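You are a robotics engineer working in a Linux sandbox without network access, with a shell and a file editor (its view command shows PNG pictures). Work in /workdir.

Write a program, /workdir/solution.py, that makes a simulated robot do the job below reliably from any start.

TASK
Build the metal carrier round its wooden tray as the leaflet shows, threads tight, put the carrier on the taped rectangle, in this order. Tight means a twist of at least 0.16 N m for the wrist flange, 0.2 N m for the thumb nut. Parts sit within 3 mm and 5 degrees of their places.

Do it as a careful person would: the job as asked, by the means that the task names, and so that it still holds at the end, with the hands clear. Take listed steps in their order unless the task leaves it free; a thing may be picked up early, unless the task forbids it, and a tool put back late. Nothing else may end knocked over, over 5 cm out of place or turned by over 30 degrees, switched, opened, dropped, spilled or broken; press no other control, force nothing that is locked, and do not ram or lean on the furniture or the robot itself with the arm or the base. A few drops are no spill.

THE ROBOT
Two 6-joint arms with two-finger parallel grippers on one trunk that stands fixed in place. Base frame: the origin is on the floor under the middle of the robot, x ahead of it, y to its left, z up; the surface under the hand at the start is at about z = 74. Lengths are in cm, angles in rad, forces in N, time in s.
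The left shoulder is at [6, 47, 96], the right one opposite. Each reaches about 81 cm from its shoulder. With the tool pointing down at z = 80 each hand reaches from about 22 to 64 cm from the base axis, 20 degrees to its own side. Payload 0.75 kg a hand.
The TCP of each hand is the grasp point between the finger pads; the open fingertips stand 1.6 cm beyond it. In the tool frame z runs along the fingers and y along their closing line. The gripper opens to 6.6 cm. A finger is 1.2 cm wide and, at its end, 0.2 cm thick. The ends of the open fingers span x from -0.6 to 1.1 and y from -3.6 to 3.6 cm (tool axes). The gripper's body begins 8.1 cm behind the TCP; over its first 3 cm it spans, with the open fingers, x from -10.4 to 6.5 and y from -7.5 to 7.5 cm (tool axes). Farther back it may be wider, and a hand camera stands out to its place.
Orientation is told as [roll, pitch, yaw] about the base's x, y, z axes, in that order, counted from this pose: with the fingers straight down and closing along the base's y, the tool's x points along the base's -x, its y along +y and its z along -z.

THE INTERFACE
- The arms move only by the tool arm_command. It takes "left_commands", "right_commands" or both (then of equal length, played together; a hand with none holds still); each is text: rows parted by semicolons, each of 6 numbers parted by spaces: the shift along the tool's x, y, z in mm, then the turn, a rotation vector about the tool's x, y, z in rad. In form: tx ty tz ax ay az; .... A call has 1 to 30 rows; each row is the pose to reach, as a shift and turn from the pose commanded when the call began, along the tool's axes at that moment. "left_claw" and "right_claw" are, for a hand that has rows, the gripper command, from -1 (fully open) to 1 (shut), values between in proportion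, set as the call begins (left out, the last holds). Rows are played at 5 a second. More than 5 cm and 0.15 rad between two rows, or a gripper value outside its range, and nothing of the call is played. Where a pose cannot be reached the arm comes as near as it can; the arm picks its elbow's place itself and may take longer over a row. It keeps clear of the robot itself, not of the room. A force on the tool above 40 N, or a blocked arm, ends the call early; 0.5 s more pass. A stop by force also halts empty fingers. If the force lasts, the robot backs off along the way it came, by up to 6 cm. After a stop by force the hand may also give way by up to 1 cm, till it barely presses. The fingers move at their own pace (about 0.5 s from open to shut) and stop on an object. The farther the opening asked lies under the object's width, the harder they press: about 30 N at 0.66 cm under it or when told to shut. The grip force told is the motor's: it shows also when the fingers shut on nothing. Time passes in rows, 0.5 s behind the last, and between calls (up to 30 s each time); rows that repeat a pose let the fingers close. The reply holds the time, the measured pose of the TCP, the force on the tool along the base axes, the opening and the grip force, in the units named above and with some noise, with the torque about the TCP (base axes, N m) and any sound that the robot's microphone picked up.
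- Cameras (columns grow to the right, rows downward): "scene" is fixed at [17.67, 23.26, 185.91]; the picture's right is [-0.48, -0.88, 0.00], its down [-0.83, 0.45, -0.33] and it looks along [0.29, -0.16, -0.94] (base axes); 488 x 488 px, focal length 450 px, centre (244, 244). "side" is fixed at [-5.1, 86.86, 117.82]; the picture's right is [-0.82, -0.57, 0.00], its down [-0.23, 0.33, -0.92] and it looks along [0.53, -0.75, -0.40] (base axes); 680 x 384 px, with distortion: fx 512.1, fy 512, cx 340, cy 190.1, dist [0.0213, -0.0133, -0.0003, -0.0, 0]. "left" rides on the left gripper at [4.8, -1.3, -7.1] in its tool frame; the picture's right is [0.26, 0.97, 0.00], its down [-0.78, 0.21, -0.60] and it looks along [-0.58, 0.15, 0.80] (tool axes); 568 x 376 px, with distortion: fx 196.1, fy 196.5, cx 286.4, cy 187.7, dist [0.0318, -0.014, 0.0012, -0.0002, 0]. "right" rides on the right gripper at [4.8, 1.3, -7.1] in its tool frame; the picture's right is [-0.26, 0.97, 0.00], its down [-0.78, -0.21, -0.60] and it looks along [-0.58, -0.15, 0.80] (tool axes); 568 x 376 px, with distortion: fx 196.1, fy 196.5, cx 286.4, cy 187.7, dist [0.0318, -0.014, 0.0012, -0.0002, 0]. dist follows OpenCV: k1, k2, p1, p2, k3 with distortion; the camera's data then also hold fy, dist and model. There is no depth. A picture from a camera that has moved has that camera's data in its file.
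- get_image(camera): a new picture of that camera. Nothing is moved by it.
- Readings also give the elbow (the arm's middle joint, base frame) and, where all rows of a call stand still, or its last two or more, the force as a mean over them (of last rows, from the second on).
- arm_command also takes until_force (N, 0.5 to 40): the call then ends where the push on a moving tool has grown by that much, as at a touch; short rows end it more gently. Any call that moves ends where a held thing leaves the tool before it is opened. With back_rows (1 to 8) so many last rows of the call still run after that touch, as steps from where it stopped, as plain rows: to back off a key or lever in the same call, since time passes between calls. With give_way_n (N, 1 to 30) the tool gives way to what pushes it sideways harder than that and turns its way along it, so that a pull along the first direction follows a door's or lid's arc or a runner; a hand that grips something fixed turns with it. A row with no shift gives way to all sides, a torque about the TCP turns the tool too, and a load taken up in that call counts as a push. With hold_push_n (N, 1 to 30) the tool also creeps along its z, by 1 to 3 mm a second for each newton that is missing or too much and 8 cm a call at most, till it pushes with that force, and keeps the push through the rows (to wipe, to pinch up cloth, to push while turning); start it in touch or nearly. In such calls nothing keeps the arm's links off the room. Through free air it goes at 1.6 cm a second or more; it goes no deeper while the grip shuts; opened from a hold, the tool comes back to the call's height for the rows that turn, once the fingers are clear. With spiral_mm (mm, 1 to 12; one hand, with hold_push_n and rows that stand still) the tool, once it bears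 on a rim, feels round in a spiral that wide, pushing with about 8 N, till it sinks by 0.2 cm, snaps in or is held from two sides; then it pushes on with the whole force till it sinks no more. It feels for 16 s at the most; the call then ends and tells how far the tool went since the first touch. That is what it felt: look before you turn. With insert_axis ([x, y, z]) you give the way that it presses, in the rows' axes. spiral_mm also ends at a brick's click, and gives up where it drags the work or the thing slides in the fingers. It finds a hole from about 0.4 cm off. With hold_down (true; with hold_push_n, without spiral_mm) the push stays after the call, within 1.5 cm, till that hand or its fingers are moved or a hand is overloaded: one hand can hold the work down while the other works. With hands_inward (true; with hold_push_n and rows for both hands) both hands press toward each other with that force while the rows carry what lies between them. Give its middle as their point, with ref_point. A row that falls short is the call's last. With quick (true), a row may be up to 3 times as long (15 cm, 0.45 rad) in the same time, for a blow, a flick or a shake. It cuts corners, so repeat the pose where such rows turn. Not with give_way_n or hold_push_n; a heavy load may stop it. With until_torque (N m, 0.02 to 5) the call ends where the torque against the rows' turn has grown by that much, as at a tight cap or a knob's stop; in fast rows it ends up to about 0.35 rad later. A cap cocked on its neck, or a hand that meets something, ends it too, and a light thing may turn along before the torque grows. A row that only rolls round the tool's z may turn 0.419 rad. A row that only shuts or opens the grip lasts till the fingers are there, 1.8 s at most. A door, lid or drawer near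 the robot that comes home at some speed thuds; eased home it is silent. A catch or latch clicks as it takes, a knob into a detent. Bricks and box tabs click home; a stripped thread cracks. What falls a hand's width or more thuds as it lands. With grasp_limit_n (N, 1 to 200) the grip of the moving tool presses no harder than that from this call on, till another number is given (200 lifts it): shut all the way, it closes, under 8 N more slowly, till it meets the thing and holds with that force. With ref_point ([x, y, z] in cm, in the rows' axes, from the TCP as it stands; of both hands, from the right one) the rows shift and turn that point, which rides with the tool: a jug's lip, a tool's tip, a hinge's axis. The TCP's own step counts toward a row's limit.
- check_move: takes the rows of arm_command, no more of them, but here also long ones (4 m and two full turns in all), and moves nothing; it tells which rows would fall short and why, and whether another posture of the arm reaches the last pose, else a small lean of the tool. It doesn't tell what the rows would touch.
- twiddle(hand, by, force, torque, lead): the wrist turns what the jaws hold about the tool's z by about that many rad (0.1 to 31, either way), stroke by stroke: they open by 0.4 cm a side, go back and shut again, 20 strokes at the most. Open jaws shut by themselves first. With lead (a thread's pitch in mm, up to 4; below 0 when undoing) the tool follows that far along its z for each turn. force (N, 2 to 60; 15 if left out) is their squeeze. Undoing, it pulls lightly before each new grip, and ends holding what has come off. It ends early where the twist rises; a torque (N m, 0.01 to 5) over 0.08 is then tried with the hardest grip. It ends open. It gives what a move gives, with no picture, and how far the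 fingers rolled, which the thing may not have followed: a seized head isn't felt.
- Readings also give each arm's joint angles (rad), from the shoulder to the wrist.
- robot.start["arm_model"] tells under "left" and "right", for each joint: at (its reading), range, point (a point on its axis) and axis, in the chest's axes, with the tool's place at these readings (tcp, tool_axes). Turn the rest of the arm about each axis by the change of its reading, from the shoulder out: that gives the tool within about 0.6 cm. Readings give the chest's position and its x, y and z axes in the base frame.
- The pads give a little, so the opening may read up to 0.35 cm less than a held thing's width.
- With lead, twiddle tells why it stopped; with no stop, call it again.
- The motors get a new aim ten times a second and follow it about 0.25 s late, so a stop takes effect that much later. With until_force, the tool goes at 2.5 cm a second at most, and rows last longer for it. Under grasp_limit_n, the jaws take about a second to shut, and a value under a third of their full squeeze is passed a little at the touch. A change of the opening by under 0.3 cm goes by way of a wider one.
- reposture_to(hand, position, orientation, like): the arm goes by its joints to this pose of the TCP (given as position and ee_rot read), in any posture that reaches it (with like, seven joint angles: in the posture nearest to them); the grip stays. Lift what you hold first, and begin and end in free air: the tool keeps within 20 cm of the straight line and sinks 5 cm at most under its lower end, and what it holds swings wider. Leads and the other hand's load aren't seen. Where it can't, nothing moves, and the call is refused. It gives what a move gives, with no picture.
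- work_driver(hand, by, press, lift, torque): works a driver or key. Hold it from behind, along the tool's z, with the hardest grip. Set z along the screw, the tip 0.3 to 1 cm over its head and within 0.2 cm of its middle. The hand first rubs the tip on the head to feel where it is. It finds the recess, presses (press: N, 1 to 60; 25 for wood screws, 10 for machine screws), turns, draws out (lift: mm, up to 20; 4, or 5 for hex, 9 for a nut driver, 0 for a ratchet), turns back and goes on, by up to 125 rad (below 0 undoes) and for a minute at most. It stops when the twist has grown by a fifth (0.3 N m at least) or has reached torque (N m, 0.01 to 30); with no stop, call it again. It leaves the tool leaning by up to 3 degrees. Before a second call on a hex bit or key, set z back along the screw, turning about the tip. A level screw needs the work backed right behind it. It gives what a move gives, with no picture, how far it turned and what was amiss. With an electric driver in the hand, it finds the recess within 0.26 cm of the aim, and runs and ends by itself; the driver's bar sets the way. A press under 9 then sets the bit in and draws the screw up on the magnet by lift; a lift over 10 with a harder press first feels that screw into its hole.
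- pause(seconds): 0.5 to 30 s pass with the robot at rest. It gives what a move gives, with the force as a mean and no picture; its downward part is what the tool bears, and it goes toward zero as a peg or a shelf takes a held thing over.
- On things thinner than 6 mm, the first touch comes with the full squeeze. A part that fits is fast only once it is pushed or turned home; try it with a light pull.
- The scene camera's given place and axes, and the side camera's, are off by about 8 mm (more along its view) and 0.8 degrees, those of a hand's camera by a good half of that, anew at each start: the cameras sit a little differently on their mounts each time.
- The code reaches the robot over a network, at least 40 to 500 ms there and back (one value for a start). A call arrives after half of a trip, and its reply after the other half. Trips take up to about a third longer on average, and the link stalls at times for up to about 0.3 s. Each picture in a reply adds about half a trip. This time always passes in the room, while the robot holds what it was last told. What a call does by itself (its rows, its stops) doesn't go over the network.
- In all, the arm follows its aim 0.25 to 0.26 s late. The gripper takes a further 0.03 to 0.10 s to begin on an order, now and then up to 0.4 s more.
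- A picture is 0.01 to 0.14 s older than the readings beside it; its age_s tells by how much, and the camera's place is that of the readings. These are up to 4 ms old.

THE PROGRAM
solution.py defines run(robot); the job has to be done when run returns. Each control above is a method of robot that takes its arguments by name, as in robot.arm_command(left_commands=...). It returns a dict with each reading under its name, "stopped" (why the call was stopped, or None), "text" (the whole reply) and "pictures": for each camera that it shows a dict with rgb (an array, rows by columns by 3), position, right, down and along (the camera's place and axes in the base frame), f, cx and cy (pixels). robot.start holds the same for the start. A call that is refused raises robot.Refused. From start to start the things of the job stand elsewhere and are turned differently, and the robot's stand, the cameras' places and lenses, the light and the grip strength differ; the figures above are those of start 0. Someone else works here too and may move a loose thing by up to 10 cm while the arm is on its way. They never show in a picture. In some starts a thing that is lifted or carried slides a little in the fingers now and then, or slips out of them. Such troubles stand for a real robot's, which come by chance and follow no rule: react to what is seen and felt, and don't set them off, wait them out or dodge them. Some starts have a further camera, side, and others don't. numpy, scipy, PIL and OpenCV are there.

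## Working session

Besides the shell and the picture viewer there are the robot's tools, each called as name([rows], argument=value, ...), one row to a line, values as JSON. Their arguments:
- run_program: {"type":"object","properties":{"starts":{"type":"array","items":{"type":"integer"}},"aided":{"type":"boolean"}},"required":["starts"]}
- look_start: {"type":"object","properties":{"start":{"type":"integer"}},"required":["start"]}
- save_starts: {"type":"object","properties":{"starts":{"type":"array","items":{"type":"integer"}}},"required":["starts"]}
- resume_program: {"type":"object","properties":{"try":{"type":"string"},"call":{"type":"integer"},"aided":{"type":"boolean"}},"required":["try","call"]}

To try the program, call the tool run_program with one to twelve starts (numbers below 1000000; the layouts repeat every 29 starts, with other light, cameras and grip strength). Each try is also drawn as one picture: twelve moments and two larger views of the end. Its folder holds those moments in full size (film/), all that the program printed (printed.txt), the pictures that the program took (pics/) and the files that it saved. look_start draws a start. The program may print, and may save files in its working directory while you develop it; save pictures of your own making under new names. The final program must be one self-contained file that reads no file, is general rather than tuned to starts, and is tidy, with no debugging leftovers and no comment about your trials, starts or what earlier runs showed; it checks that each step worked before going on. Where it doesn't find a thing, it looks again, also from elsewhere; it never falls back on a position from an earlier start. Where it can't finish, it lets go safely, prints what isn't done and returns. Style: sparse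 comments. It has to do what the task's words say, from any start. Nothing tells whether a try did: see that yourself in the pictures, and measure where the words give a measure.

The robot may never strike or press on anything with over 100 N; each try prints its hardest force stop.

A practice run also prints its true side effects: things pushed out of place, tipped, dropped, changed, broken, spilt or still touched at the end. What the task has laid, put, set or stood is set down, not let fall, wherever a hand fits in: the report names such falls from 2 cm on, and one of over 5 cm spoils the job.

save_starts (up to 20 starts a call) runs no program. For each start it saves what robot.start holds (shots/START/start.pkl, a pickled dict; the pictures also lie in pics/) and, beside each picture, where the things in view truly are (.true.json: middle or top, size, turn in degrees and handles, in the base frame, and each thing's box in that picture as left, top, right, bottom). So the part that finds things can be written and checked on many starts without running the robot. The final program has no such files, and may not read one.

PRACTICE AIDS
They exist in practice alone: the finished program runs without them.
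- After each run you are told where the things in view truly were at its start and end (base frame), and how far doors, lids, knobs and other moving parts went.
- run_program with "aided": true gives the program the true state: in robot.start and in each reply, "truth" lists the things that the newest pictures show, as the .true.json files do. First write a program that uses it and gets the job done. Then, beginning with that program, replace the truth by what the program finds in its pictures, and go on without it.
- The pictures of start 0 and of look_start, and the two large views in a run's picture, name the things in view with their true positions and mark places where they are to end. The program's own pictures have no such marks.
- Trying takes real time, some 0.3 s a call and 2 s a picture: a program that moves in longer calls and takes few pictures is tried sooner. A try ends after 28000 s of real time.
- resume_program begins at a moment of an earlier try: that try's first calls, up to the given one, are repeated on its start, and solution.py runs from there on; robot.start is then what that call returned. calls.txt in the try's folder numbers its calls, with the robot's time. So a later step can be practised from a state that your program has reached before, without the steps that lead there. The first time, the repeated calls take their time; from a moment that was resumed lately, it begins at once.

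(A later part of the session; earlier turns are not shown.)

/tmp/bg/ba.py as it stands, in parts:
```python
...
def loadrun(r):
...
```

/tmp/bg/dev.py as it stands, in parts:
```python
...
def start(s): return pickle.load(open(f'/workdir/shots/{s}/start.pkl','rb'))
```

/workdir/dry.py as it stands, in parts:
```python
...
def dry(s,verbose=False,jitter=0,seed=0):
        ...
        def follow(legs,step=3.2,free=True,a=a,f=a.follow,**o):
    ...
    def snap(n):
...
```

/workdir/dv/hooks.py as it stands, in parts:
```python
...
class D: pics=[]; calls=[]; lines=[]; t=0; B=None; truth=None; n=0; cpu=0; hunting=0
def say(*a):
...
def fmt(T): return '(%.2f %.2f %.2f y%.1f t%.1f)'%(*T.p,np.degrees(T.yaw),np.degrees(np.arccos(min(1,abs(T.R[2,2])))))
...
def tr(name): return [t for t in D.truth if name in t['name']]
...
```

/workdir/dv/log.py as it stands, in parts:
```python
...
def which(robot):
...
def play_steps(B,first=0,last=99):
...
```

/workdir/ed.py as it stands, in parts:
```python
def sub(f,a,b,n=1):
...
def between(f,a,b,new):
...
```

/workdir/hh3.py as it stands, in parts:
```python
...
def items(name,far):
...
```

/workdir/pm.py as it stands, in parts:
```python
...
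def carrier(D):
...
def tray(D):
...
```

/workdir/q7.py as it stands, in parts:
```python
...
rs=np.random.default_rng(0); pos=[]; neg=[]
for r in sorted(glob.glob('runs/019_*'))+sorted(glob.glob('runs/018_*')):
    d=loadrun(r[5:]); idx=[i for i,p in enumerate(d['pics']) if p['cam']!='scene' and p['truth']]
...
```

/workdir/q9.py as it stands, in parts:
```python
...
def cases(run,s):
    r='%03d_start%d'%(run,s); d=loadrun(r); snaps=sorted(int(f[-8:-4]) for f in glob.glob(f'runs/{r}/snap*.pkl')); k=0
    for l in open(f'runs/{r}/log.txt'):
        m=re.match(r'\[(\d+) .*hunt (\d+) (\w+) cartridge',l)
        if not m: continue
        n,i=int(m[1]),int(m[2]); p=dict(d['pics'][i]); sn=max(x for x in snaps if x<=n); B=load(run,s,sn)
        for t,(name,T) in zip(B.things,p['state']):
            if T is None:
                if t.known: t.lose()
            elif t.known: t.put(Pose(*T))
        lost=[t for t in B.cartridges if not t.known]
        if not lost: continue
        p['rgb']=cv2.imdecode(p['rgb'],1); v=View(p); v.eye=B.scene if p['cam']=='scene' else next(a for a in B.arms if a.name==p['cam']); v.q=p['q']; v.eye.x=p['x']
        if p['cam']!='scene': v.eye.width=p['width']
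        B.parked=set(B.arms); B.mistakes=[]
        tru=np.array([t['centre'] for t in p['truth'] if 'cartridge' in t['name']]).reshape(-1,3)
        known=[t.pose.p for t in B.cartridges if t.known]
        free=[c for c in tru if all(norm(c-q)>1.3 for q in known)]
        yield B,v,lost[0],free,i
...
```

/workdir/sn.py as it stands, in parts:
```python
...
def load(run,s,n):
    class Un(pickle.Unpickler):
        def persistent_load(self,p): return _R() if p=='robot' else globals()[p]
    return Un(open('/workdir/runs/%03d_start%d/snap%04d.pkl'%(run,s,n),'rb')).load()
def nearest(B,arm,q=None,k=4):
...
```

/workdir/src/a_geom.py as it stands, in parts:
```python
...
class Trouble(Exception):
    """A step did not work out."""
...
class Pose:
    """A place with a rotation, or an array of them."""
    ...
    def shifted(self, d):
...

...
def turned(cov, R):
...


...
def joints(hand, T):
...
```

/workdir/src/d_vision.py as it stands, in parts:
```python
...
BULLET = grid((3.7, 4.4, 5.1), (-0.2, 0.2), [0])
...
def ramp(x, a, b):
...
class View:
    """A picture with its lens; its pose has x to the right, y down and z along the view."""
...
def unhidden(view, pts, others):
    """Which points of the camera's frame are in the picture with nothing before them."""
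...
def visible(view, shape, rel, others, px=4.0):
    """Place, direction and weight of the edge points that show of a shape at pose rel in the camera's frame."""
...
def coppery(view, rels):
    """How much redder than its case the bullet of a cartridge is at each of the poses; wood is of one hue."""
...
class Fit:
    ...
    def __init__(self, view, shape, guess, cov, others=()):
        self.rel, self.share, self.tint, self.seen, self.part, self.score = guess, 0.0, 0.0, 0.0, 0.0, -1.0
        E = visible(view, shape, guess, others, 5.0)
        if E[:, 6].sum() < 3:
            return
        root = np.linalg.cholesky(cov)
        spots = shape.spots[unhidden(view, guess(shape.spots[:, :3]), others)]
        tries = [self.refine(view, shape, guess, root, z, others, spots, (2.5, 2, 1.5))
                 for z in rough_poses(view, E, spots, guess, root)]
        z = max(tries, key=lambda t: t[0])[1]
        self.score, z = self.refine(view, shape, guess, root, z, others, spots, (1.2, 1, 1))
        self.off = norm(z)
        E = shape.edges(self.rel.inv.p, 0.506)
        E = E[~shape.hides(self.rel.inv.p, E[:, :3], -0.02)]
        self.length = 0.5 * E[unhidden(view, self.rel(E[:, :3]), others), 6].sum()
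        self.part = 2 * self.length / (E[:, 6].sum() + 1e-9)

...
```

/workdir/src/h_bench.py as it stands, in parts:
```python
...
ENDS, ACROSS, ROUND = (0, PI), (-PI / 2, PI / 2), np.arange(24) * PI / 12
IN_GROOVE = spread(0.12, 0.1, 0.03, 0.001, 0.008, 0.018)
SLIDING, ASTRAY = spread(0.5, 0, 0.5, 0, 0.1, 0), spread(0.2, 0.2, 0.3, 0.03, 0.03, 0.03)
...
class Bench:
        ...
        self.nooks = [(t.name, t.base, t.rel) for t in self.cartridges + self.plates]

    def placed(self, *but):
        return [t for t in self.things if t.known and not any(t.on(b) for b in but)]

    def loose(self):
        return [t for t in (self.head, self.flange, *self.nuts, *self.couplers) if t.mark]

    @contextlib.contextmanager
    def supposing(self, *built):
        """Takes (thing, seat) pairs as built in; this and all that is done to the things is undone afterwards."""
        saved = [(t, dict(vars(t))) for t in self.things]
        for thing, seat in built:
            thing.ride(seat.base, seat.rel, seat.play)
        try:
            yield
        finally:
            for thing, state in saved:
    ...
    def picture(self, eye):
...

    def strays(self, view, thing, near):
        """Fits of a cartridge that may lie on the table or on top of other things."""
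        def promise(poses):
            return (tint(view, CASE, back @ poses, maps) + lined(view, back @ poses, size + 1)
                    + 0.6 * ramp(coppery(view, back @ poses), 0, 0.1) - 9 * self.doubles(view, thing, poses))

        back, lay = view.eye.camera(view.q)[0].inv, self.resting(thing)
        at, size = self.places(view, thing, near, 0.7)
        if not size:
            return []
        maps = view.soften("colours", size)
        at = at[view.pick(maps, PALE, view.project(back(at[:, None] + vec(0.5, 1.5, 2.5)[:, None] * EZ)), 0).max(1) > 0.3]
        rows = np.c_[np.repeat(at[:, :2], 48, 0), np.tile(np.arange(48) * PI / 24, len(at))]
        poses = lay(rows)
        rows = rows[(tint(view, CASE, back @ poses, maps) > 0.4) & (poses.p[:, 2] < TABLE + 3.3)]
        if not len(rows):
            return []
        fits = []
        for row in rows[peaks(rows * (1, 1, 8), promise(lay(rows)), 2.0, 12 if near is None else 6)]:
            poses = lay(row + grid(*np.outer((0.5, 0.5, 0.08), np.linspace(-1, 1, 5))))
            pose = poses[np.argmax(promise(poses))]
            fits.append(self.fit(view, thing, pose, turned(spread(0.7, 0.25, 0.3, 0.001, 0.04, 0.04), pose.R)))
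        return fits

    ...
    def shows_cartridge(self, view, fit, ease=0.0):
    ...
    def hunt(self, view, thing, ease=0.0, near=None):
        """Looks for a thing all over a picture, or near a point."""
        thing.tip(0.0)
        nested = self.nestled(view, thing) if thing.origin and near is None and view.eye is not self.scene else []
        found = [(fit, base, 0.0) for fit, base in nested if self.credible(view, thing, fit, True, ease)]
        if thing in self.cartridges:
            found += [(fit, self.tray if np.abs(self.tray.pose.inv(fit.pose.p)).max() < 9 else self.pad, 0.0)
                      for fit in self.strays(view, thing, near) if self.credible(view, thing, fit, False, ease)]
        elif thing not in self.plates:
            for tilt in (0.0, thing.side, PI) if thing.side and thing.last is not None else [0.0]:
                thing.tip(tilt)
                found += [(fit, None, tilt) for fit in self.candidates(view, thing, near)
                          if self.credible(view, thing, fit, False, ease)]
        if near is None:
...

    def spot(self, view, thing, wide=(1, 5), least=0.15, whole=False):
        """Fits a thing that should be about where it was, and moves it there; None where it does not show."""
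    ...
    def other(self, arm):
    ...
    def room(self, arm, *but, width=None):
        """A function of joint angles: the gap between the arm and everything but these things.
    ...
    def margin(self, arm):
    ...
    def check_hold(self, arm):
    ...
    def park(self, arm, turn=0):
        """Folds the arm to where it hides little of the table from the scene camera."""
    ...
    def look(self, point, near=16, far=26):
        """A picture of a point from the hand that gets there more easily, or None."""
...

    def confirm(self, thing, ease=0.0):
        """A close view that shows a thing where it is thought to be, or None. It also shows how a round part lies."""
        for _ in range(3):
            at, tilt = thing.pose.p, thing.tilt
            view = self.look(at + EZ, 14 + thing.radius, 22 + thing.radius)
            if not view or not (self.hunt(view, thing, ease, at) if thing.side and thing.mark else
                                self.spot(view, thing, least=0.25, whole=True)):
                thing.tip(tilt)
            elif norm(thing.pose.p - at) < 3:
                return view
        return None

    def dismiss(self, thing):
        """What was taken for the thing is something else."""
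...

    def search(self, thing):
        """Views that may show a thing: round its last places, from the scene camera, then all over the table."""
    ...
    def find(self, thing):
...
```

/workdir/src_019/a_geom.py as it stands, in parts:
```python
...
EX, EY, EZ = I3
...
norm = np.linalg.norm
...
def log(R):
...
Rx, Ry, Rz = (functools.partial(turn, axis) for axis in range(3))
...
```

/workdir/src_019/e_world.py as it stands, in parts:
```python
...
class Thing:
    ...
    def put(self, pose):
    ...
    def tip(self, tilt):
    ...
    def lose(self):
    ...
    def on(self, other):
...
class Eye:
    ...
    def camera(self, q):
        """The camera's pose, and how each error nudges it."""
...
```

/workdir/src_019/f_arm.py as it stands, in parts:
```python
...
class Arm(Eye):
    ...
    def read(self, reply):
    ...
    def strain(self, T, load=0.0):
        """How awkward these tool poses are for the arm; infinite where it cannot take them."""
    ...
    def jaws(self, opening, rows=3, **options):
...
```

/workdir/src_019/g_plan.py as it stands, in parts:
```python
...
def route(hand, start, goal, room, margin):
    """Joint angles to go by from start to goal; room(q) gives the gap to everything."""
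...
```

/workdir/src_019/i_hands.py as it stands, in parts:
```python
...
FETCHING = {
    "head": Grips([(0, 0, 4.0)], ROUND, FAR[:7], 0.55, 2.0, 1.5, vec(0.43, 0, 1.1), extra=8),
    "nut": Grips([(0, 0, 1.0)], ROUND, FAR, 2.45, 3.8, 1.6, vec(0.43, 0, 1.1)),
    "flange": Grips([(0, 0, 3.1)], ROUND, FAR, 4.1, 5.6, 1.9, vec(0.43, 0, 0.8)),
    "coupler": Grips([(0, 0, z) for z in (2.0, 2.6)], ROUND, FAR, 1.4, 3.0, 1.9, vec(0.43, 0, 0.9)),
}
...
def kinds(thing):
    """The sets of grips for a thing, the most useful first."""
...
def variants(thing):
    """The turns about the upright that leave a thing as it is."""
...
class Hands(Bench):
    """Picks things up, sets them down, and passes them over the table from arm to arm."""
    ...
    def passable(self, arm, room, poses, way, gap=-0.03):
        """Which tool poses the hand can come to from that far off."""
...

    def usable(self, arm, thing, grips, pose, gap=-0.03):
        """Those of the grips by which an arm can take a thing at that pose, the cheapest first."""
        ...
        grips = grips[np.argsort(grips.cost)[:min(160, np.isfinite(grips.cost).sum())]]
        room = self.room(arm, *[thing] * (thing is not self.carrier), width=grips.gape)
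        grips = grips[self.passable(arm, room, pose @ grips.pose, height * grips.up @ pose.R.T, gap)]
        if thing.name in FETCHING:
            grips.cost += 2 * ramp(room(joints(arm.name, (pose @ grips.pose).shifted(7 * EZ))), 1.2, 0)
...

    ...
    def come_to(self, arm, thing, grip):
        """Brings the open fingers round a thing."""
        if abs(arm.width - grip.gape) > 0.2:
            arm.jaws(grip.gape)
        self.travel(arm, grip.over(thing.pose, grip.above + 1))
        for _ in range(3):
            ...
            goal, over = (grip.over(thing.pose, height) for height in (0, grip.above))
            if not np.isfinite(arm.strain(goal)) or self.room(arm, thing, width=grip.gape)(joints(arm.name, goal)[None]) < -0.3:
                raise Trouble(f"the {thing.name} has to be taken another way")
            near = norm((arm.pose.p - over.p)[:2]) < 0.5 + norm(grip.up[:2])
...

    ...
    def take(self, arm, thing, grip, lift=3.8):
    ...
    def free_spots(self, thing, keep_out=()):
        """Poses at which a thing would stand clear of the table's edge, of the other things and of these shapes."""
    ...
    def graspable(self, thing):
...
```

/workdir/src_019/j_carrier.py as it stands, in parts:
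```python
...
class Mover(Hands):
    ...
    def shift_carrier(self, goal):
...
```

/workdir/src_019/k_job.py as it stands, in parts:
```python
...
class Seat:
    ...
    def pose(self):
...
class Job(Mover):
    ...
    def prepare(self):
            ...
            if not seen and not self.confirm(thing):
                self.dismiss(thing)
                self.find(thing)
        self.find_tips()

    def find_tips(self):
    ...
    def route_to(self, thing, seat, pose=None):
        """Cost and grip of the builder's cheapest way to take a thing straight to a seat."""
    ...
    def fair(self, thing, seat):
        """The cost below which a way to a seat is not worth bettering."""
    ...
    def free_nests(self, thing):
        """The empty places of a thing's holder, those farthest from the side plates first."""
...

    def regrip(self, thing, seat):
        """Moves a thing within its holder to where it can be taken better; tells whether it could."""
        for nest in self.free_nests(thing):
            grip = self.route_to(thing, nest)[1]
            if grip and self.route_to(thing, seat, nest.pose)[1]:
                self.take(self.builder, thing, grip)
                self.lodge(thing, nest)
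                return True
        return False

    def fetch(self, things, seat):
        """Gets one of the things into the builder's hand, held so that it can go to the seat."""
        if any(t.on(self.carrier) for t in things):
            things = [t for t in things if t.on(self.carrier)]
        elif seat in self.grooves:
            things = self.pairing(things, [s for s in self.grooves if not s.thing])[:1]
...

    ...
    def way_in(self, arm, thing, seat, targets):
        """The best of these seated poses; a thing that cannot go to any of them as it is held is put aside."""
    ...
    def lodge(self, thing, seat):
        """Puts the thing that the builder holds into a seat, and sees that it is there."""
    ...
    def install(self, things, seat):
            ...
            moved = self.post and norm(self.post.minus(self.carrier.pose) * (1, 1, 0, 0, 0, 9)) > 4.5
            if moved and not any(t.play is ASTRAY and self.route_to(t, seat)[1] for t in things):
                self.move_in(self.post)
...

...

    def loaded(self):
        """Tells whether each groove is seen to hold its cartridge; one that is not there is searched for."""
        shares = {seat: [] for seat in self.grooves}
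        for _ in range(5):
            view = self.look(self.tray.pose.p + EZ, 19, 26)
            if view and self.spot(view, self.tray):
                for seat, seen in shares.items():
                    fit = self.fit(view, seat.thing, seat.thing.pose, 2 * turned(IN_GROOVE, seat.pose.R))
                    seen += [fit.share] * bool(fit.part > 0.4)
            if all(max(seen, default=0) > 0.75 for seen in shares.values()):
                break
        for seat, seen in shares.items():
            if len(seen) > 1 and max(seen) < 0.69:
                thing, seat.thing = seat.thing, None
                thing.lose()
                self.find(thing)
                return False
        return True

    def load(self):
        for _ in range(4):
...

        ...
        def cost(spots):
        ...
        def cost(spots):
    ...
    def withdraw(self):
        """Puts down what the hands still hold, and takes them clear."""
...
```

```bash
cd /workdir && cat > p_.py <<'E'
from ed import *
between('src/h_bench.py','    def confirm(self','    def dismiss(','''    def confirm(self, thing, ease=0.0):
        """A close view that shows a thing where it is thought to be, or None. It also shows how a fallen part lies."""
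        for _ in range(3 + 2 * self.stray(thing)):
            at, tilt = thing.pose.p, thing.tilt
            view = self.look(at + EZ, 14 + thing.radius, 22 + thing.radius)
            if not view or not (self.hunt(view, thing, ease, at) if thing.side and thing.mark or self.stray(thing) else
                                self.spot(view, thing, least=0.25, whole=True)):
                thing.tip(tilt)
            elif norm(thing.pose.p - at) < (1 if self.stray(thing) else 3):
                return view
        return None

''')
sub('src/h_bench.py','''    @contextlib.contextmanager
    def supposing''','''    def stray(self, thing):
        return thing in self.cartridges and thing.play is ASTRAY

    @contextlib.contextmanager
    def supposing''')
sub('src/h_bench.py','def strays(self','def lying(self'); sub('src/h_bench.py','self.strays(view','self.lying(view')
sub('src/i_hands.py','''        room = self.room(arm, *[thing] * (thing is not self.carrier), width=grips.gape)
        grips = grips[self.passable(arm, room, pose @ grips.pose, height * grips.up @ pose.R.T, gap)]
''','''        room = self.room(arm, *self.yielding(thing), width=grips.gape)
        grips = grips[self.passable(arm, room, pose @ grips.pose, height * grips.up @ pose.R.T, gap)]
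        if self.stray(thing):
            grips.cost += 4 * ramp(self.room(arm, thing, width=grips.gape)(joints(arm.name, pose @ grips.pose)), 0, -1)
''')
sub('src/i_hands.py','''    def usable(self''','''    def yielding(self, thing):
        """What the fingers may brush as they come round a thing."""
        return self.cartridges if self.stray(thing) else [thing] * (thing is not self.carrier)

    def usable(self''')
sub('src/i_hands.py','''        if abs(arm.width - grip.gape) > 0.2:
            arm.jaws(grip.gape)
''','''        if self.stray(thing) and self.room(arm, thing, width=grip.gape)(joints(arm.name, thing.pose @ grip.pose)[None]) < -0.1:
            grip.gape = grip.width + 0.5
        if abs(arm.width - grip.gape) > 0.2:
            arm.jaws(grip.gape)
''')
sub('src/i_hands.py','''            if not np.isfinite(arm.strain(goal)) or self.room(arm, thing, width=grip.gape)(joints(arm.name, goal)[None]) < -0.3:
''','''            room = self.room(arm, thing, *self.yielding(thing), width=grip.gape)
            if not np.isfinite(arm.strain(goal)) or room(joints(arm.name, goal)[None]) < -0.3:
''')
between('src/k_job.py','    def regrip(self','        elif seat in self.grooves','''    def regrip(self, thing, seat):
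        """Puts a thing into that place of its holder from which it can be taken better; tells whether it could."""
        nests = [nest for nest in self.free_nests(thing) if self.route_to(thing, nest)[1]]
        for nest in [nest for nest in nests if self.route_to(thing, seat, nest.pose)[1]] + nests * self.stray(thing):
            self.take(self.builder, thing, self.route_to(thing, nest)[1])
            self.lodge(thing, nest)
            return True
        return False

    def fetch(self, things, seat):
        """Gets one of the things into the builder's hand, held so that it can go to the seat."""
        in_the_way = [t for t in things if t.on(self.carrier) or self.stray(t) and self.graspable(t)]
        if in_the_way:
            things = in_the_way
''')
sub('src/k_job.py','''if moved and not any(t.play is ASTRAY and self.route_to(t, seat)[1] for t in things):''','''if moved and not any(t.play is ASTRAY and self.graspable(t) for t in things):''')
between('src/k_job.py','    def loaded(self','    def load(self','''    def loaded(self):
        """Tells whether each groove is seen to hold its cartridge the right way round; else that one is searched for."""
        doubts = dict.fromkeys(self.grooves, 0)
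        for _ in range(6):
            view = doubts and self.look(self.tray.pose.p + EZ, 19, 26)
            for seat in list(doubts) if view and self.spot(view, self.tray) else ():
                fit = self.fit(view, seat.thing, seat.thing.pose, 2 * turned(IN_GROOVE, seat.pose.R))
                doubts[seat] += fit.part > 0.5
                if self.shows_cartridge(view, fit, 0.1):
                    del doubts[seat]
        for seat in [seat for seat, count in doubts.items() if count > 2]:
            thing, seat.thing = seat.thing, None
            thing.lose()
            self.find(thing)
            return False
        return True

''')
E
python p_.py; cat > q11.py <<'E'
from sn import *
from ba import loadrun
import re
for run,s in [(19,s) for s in(0,5,7,13,16)]+[(18,int(f.split('start')[1])) for f in sorted(glob.glob('runs/018_*'))]:
    r='%03d_start%d'%(run,s); d=loadrun(r); L=open(f'runs/{r}/log.txt').read()
    m=re.search(r'\[(\d+) \d+s p(\d+)\] \* STEP 5',L)
    if not m: continue
    B=load(run,s,int(m[1])); n=int(m[2]); out=[]
    for i in range(n-3,n+6):
        p=dict(d['pics'][i])
        if p['cam']=='scene': continue
        for t,(name,T) in zip(B.things,p['state']):
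            if T is not None and t.known and t not in B.cartridges+B.plates: t.put(Pose(*T))
        p['rgb']=cv2.imdecode(p['rgb'],1); v=View(p); v.eye=next(a for a in B.arms if a.name==p['cam']); v.q=p['q']; v.eye.x=p['x']; v.eye.width=p['width']; B.parked=set(B.arms)
        if i>n or not 17<norm(v.eye.camera(v.q)[0].p-B.tray.pose.p)<32: continue
        for seat in B.grooves:
            fs=[B.fit(v,seat.thing,seat.thing.pose@Pose(R=Rz(y)),2*turned(IN_GROOVE,seat.pose.R)) for y in ENDS]
            if fs[0].part>.4: out.append('%s%s %.2f %.2f %.2f'%(*['+' if B.shows_cartridge(v,f,.1) else '-' for f in fs],fs[0].part,fs[0].share,coppery(v,fs[0].rel)))
    print(r,' | '.join(out))
E
python q11.py | cut -c1-250
```

```text
019_start0 +- 0.49 0.79 0.08 | +- 0.50 0.98 0.14 | +- 0.68 0.94 0.14 | +- 0.64 0.92 0.15 | +- 0.63 0.90 0.12
019_start5 -- 0.55 0.80 0.00 | +- 0.48 0.94 0.14 | +- 0.53 0.88 0.12 | +- 0.77 0.76 0.10 | +- 0.65 0.88 0.14 | +- 0.60 0.90 0.11 | -- 0.74 0.57 0.01 | -- 0.45 0.32 0.08 | +- 0.89 0.79 0.11 | +- 0.99 0.87 0.14 | +- 0.73 0.83 0.09 | +- 0.73 0.83 0.11 |
019_start7 +- 1.00 0.78 0.14 | +- 0.71 0.79 0.10 | +- 0.81 0.87 0.13 | +- 0.62 0.93 0.11 | -- 0.83 0.90 0.00
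019_start13 +- 0.81 0.91 0.13 | +- 0.74 0.91 0.08 | +- 0.87 0.94 0.11 | +- 0.53 0.97 0.09 | +- 0.56 0.96 0.10
019_start16 +- 0.58 0.93 0.11 | -- 0.86 0.94 0.00 | +- 0.71 0.93 0.11 | +- 1.00 0.93 0.13 | +- 0.86 0.89 0.12
018_start44 
018_start58 
018_start60 
018_start62 
018_start63 
018_start64 
018_start65 
018_start66 
018_start68 
018_start69 
018_start71 
```

```bash
cd /workdir && cat > p_.py <<'E'
from ed import *
sub('src/d_vision.py','''        E = visible(view, shape, guess, others, 5.0)
''','''        self.others = others
        E = visible(view, shape, guess, others, 5.0)
''')
sub('src/k_job.py','doubts[seat] += fit.part > 0.5\n','doubts[seat] += fit.part > 0.5 and unhidden(view, fit.rel(BULLET), fit.others).all()\n')
E
python p_.py; cat > dv/e11.py <<'E'
def rec(B,trouble,f=Job.recover):
    D.cpu+=1
    if D.cpu>14 or D.t>2800: say('* TROUBLE',trouble); raise RuntimeError('stop')
    f(B,trouble)
Job.recover=rec
def main(robot):
    B=Job(robot); D.B=B; rs=np.random.default_rng(int(abs(robot.start['pictures']['scene']['position'][0])*1000)); rs.integers(2)
    left={'cartridge':[1,0,1,0,1,0,0]*(which(robot) is not None)}
    lodge=Job.lodge
    def lodge2(B,thing,seat):
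        arm=B.builder
        if left.get(thing.name) and thing.origin is not None and seat.base in(B.tray,B.carrier) and left[thing.name].pop(0):
            target=B.way_in(arm,thing,seat,seat.pose@variants(thing)); goal=(target@thing.rel.inv).shifted((seat.mouth+2.3)*EZ)
            B.park(B.other(arm)); q=np.vstack(route(arm.name,arm.angles,joints(arm.name,goal),B.room(arm),B.margin(arm)))
            n=max(2,int(len(q)*rs.uniform(-.15,1))); arm.follow([q[:n]],2.4); say('* DROP',thing.name,fmt(thing.pose),n,len(q))
            arm.jaws(arm.grip.gape+.5,4); arm.jaws(0,4); B.picture(B.scene); say('* LIES',[(x['centre'],x.get('yaw'),x.get('tilt')) for x in tr(thing.name)])
            B.check_hold(arm)
        lodge(B,thing,seat)
    Job.lodge=lodge2
    try: play_steps(B); B.withdraw(); say('* END',B.undone)
    finally: snap(B)
E
python build.py e11 && cat dry.py | cut -c1-200 && timeout 300 python dry.py 4 2>&1 | tail -5
```

```text
3140 lines
# kinematic dry run of the planners on the true layouts
from dev import *
import lay,ba,traceback
from lay import layout,panel,put,uv
def dry(s,verbose=False,jitter=0,seed=0):
    st=start(s%40); L=layout(s) if s<1000 else __import__('gen').synth(s); log_=[]; rs=np.random.default_rng(s); jitter=s>=1000 and s%2
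    class R: start=st; Refused=ValueError
    B=Job(R()); rect=L['rectangle'][0]; x,y=rect.p[:2]
    e=rs.uniform(0,1.3); B.table=vec((x-15.3+e,y-31),(x+55.5,y-31),(x+55.5,y+97),(x-15.3+e,y+97))
    cnt={}
    for t in B.things:
        if t.name in L:
            T=L[t.name][cnt.get(t.name,0)]; cnt[t.name]=cnt.get(t.name,0)+1
            if t.name=='pad' and T.R[1,0]>0: T=T@Pose(R=Rz(PI))
            t.stand(T)
    B.leaflet.stand(flat(x+36,y+30,0))
    if jitter:
        t=B.loose()[rs.integers(6)]; sp=B.free_spots(t); d=norm(sp.p-t.pose.p,axis=1); sp=sp[(d<10)&(d>4)]
        if len(sp.p): t.stand(sp[rs.integers(len(sp.p))])
    stat=dict(rows=0,maxs=0)
    for a in B.arms:
        a.cov=a.cov*1e-3
        a.learn=lambda:None
        def play(aims,opening=None,a=a,**o):
            stat['rows']+=len(aims.p)+2.5; a.aim=aims[-1]
            if opening is not None: a.width=opening if opening>0 else a.pending; a.squeeze=30*(opening==0)
            return True
        def follow(legs,step=3.2,free=True,a=a,f=a.follow,**o):
            assert all(np.isfinite(l).all() for l in legs); f(legs,step,False); a.q=legs[-1][-1]; stat['maxs']=max(stat['maxs'],stretch(a.name,chain(a.name,np.vstack(legs))[0]).max()); return True
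        a.play=play; a.follow=follow
    def come_to(arm,thing,grip,f=B.come_to):
        arm.pending=grip.width; R=grip.held.R
        log_.append('%s:%s%s%s'%(arm.name[0].upper(),thing.name[:4],'/%d'%round(np.degrees(np.arcsin(R[2,0]))) if abs(R[2,0])>.01 else '','s%d'%round(np.degrees(grip.skew))+('e%.0f'%abs(grip.pose(grip
    B.come_to=come_to; B.picture=lambda e:None; B.spot=B.measure=lambda *a,**k:True; B.review=lambda:None; B.loaded=lambda:True; B.confirm=lambda *a:True
    B.screw=lambda *a:None; B.tighten=lambda seat:seat is B.stud and B.carrier.stand(B.carrier.pose@Pose(R=Rz(-rs.uniform(0,.55)**2))); B.click=lambda a,s:setattr(a,"snapped",True) or True; B.prepare=
    shots=[]; trails=[]
    def snap(n):
        im=panel(rect,[(t.name,t.pose) for t in B.placed()],'%d %s'%(s,n))
        for T in trails: put(im,*T,col=(0,0,255),fill=False)
        trails.clear(); shots.append(im)
    def sd(arm,target,f=B.set_down): trails.append((B.holding(arm).name,target)); f(arm,target)
    B.set_down=sd
    def drag(path,side=0,within=.6,f=B.drag):
        f(path,side,within)
        if within>.5: B.carrier.stand(B.carrier.pose.nudged(rs.normal(size=6)*(.3,.3,0,0,0,.03)))
    B.drag=drag
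    def rec(tr):
        log_.append('!'+str(tr))
        if sum(l[0]=='!' for l in log_)>3: raise RuntimeError(str(tr))
    B.recover=rec
    t0=time.process_time()
    try:
        for n,f in B.steps():
            f(); log_.append('|')
            if n=='room for building': log_.append('S2(%.0f,%.0f,%.0f)'%(*B.carrier.pose.p[:2],np.degrees(B.carrier.pose.yaw)))
            if n in('room for building','the couplers'): snap(n)
    except Exception as e:
        log_.append('FAIL '+n+' '+repr(e)); snap('fail')
        if not isinstance(e,(Trouble,RuntimeError)) or verbose: traceback.print_exc()
    print(s,'cpu %.0f t %.0f maxs %.1f'%(time.process_time()-t0,stat['rows']*.2,stat['maxs']),' '.join(log_).replace('| |','|'),flush=True)
    return shots,B
if __name__=='__main__':
    from multiprocessing import Pool
    S=[i for a in sys.argv[1:] for i in range(int(a.split('-')[0]),int(a.split('-')[-1])+1)] or range(29)
    def one(s): return dry(s,len(S)==1)[0][-2:]
    with Pool(2) as P: out=P.map(one,S,1)
    mont([i for o in out for i in (o+o)[:2]],4 if len(S)<15 else 6,'v/a.png',1 if len(S)<15 else .8)
4 cpu 7 t 681 maxs 58.2 | L:tray(0) | L:carr(1) | S2(44,26,-91) L:cart(0) L:cart(0) L:cart/-15(0) L:cart(0) L:cart(0) | L:plat/15(1) L:plat/45(5) | L:head/15(0) | L:nut/-30(1) L:nut(0) R:nut/-15(0) L:nut(0) | L:flan/35(1) L:flan(0) | L:coup(2) R:coup/-30(1) L:coup(0) | R:carr(5) |
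```

```bash
cd /workdir && timeout 500 python dry.py 1083 2>&1 | tail -5 | cut -c1-900
```

```text
  File "/workdir/dry.py", line 49, in rec
    if sum(l[0]=='!' for l in log_)>3: raise RuntimeError(str(tr))
                                       ^^^^^^^^^^^^^^^^^^^^^^^^^^^
RuntimeError: the coupler cannot be brought to its place
1083 cpu 34 t 1170 maxs 58.2 | L:tray/30(2) | L:coup/-15(0) R:carr/15(1) | S2(39,11,-116) L:cart(0) L:cart(0) L:cart/-15(0) L:cart(0) L:cart(0) | L:plat/-30(1) L:plat/30(3) | R:head/15(1) L:head/51(15) L:head(0) | R:nut/15(0) L:nut/-40(1) L:nut(0) R:nut(0) L:nut/-40(1) L:nut(0) | L:flan/-30(1) L:flan(0) | L:coup(0) R:coup/35(2) R:coup/15(1) R:coup/15(0) R:coup/15(1) !the coupler cannot be brought to its place R:coup/15(0) R:coup/15(1) R:coup/15(0) R:coup/15(1) !the coupler cannot be brought to its place R:coup/15(0) R:coup/15(1) R:coup/15(0) R:coup/15(1) !the coupler cannot be brought to its place R:coup/15(0) R:coup/15(1) R:coup/15(0) R:coup/15(1) !the coupler cannot be brought to its place FAIL the couplers RuntimeError('the coupler cannot be brought to its place')
```

View /workdir/v/a.png

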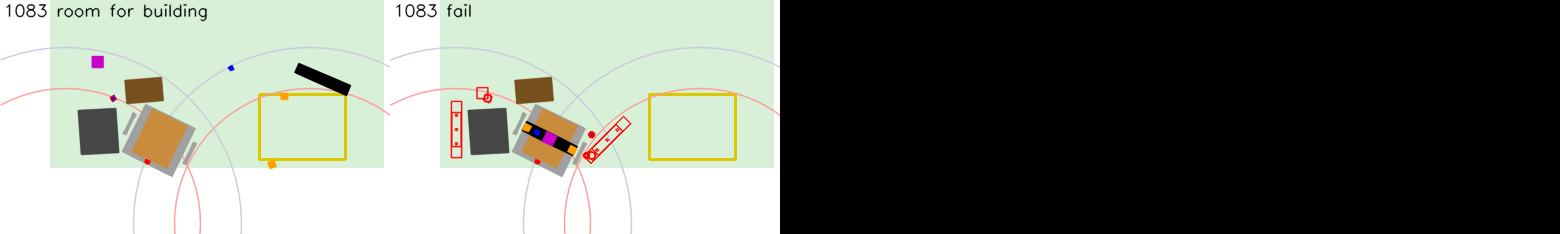

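```bash
cd /workdir && cat > p_.py <<'E'
from ed import *
sub('src/k_job.py','''                    self.dismiss(thing)
            raise Trouble(f"the {things[0].name} cannot''','''                    self.dismiss(thing)
                elif self.post:
                    self.shift_carrier(self.post)
            raise Trouble(f"the {things[0].name} cannot''')
E
python p_.py; sed -i "s/log_.append('!'+str(tr))/log_.append('!'+str(tr)+' at(%.0f,%.0f,%.0f)'%(*B.carrier.pose.p[:2],np.degrees(B.carrier.pose.yaw)))/" dry.py; timeout 500 python dry.py 1083 2>&1 | tail -1 | cut -c200-900
```

```text
5) L:head(0) | R:nut/15(0) L:nut/-40(1) L:nut(0) R:nut(0) L:nut/-40(1) L:nut(0) | L:flan/-30(1) L:flan(0) | L:coup(0) R:coup/35(2) R:coup/15(1) R:coup/15(0) R:coup/15(1) !the coupler cannot be brought to its place at(39,11,-116) R:coup/15(0) R:coup/15(1) R:coup/15(0) R:coup/15(1) !the coupler cannot be brought to its place at(39,11,-116) R:coup/15(0) R:coup/15(1) R:coup/15(0) R:coup/15(1) !the coupler cannot be brought to its place at(39,11,-116) R:coup/15(0) R:coup/15(1) R:coup/15(0) R:coup/15(1) !the coupler cannot be brought to its place at(39,11,-116) FAIL the couplers RuntimeError('the coupler cannot be brought to its place')
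```

```bash
cd /workdir && cat > q12.py <<'E'
import dry as Dm
from dry import *
f=Hands.relay_plan
def g(B,thing,taker,suits,*a,**k):
    r=f(B,thing,taker,suits,*a,**k)
    if thing.name=='coupler': print(sys._getframe(1).f_code.co_name,sys._getframe(2).f_code.co_name,np.round(thing.pose.p[:2]),np.round(B.carrier.pose.p[:2],1),round(np.degrees(B.carrier.pose.yaw),1),r[1],r[0] and (r[0][0].name,np.round(r[0][2].p[:2],1)))
    return r
Hands.relay_plan=g
sh,B=dry(1083)
t=[t for t in B.couplers if t.mark][0]; seat=B.nipples[1]
print('fair',B.fair(t,seat))
sp=B.free_spots(t); sp=sp[(sp.p[:,1]<12)&(sp.p[:,1]>-12)&(sp.p[:,0]<60)]
for T in sp:
    c=B.route_to(t,seat,T)[0]; u=B.usable(B.left,t,FETCHING['coupler'],T).cost.min(initial=np.inf); r=min(B.usable(B.right,t,k,T).cost.min(initial=np.inf) for k in kinds(t))
    if min(c,u)<np.inf: print(T.p[:2],'%.1f %.1f R %.1f'%(c,u,r))
E
python q12.py 2>&1 | grep -v '^1083' | head -70
```

```text
later gather [31. -1.] [38.5 11. ] -115.8 False None
relay gather [31. -1.] [46.1 -9.1] -91.6 True ('left', array([54.4, 28.6]))
later gather [ 66. -17.] [38.5 11. ] -115.8 False ('right', array([32.4, -5.4]))
relay gather [ 66. -17.] [46.1 -9.1] -91.6 False ('right', array([ 32.4, -21.4]))
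later gather [ 66. -17.] [38.9 10.8] -116.2 False ('right', array([32.4, -3.4]))
relay gather [ 66. -17.] [38.9 10.8] -116.2 False ('right', array([32.4, -3.4]))
relay <genexpr> [ 66. -17.] [38.9 10.8] -116.2 False ('right', array([32.4, -3.4]))
relay <genexpr> [32. -3.] [38.9 10.8] -116.2 False ('right', array([40.4, -5.4]))
relay <genexpr> [40. -5.] [38.9 10.8] -116.2 False ('right', array([32.4, -3.4]))
relay <genexpr> [32. -3.] [38.9 10.8] -116.2 False ('right', array([40.4, -5.4]))
relay <genexpr> [40. -5.] [38.9 10.8] -116.2 False ('right', array([32.4, -3.4]))
relay <genexpr> [32. -3.] [38.9 10.8] -116.2 False ('right', array([40.4, -5.4]))
relay <genexpr> [40. -5.] [38.9 10.8] -116.2 False ('right', array([32.4, -3.4]))
relay <genexpr> [32. -3.] [38.9 10.8] -116.2 False ('right', array([40.4, -5.4]))
relay <genexpr> [40. -5.] [38.9 10.8] -116.2 False ('right', array([32.4, -3.4]))
relay <genexpr> [32. -3.] [38.9 10.8] -116.2 False ('right', array([40.4, -5.4]))
relay <genexpr> [40. -5.] [38.9 10.8] -116.2 False ('right', array([32.4, -3.4]))
relay <genexpr> [32. -3.] [38.9 10.8] -116.2 False ('right', array([40.4, -5.4]))
relay <genexpr> [40. -5.] [38.9 10.8] -116.2 False ('right', array([32.4, -3.4]))
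relay <genexpr> [32. -3.] [38.9 10.8] -116.2 False ('right', array([40.4, -5.4]))
relay <genexpr> [40. -5.] [38.9 10.8] -116.2 False ('right', array([32.4, -3.4]))
relay <genexpr> [32. -3.] [38.9 10.8] -116.2 False ('right', array([40.4, -5.4]))
fair 6
[ 32.354 -11.39 ] inf 0.8 R 0.0
[32.354 -9.39 ] inf 1.1 R 0.0
[32.354 -7.39 ] inf 1.0 R 0.0
[32.354 -5.39 ] 10.9 1.1 R 0.2
[ 34.354 -11.39 ] inf 1.1 R 0.0
[34.354 -9.39 ] inf 1.8 R 0.0
[34.354 -7.39 ] inf 1.4 R 0.0
[ 36.354 -11.39 ] inf 1.4 R 0.0
[36.354 -9.39 ] inf 2.2 R 0.0
[36.354 -7.39 ] inf 2.3 R 0.0
[ 38.354 -11.39 ] inf 1.9 R 0.0
[38.354 -9.39 ] inf 1.3 R 0.0
[38.354 -7.39 ] inf 4.2 R 0.0
[ 40.354 -11.39 ] inf 1.9 R 0.0
[40.354 -9.39 ] inf 3.2 R 0.0
[ 42.354 -11.39 ] inf 2.3 R 0.0
[42.354 -9.39 ] inf 6.7 R 0.0
[ 44.354 -11.39 ] inf 3.6 R 0.0
[44.354 -9.39 ] inf 5.6 R 0.1
[ 46.354 -11.39 ] inf 7.2 R 0.1
[48.354  0.61 ] inf 2.2 R 1.1
[50.354  0.61 ] inf 2.2 R 1.4
[50.354  2.61 ] inf 1.7 R 1.9
[50.354  4.61 ] inf 1.5 R 2.5
[52.354  0.61 ] inf 1.7 R 1.4
[52.354  2.61 ] inf 1.4 R 1.9
[52.354  4.61 ] inf 1.0 R 2.3
[54.354  2.61 ] inf 1.6 R 2.3
[54.354  4.61 ] inf 1.0 R 2.9
[56.354  4.61 ] inf 1.4 R 3.8
```

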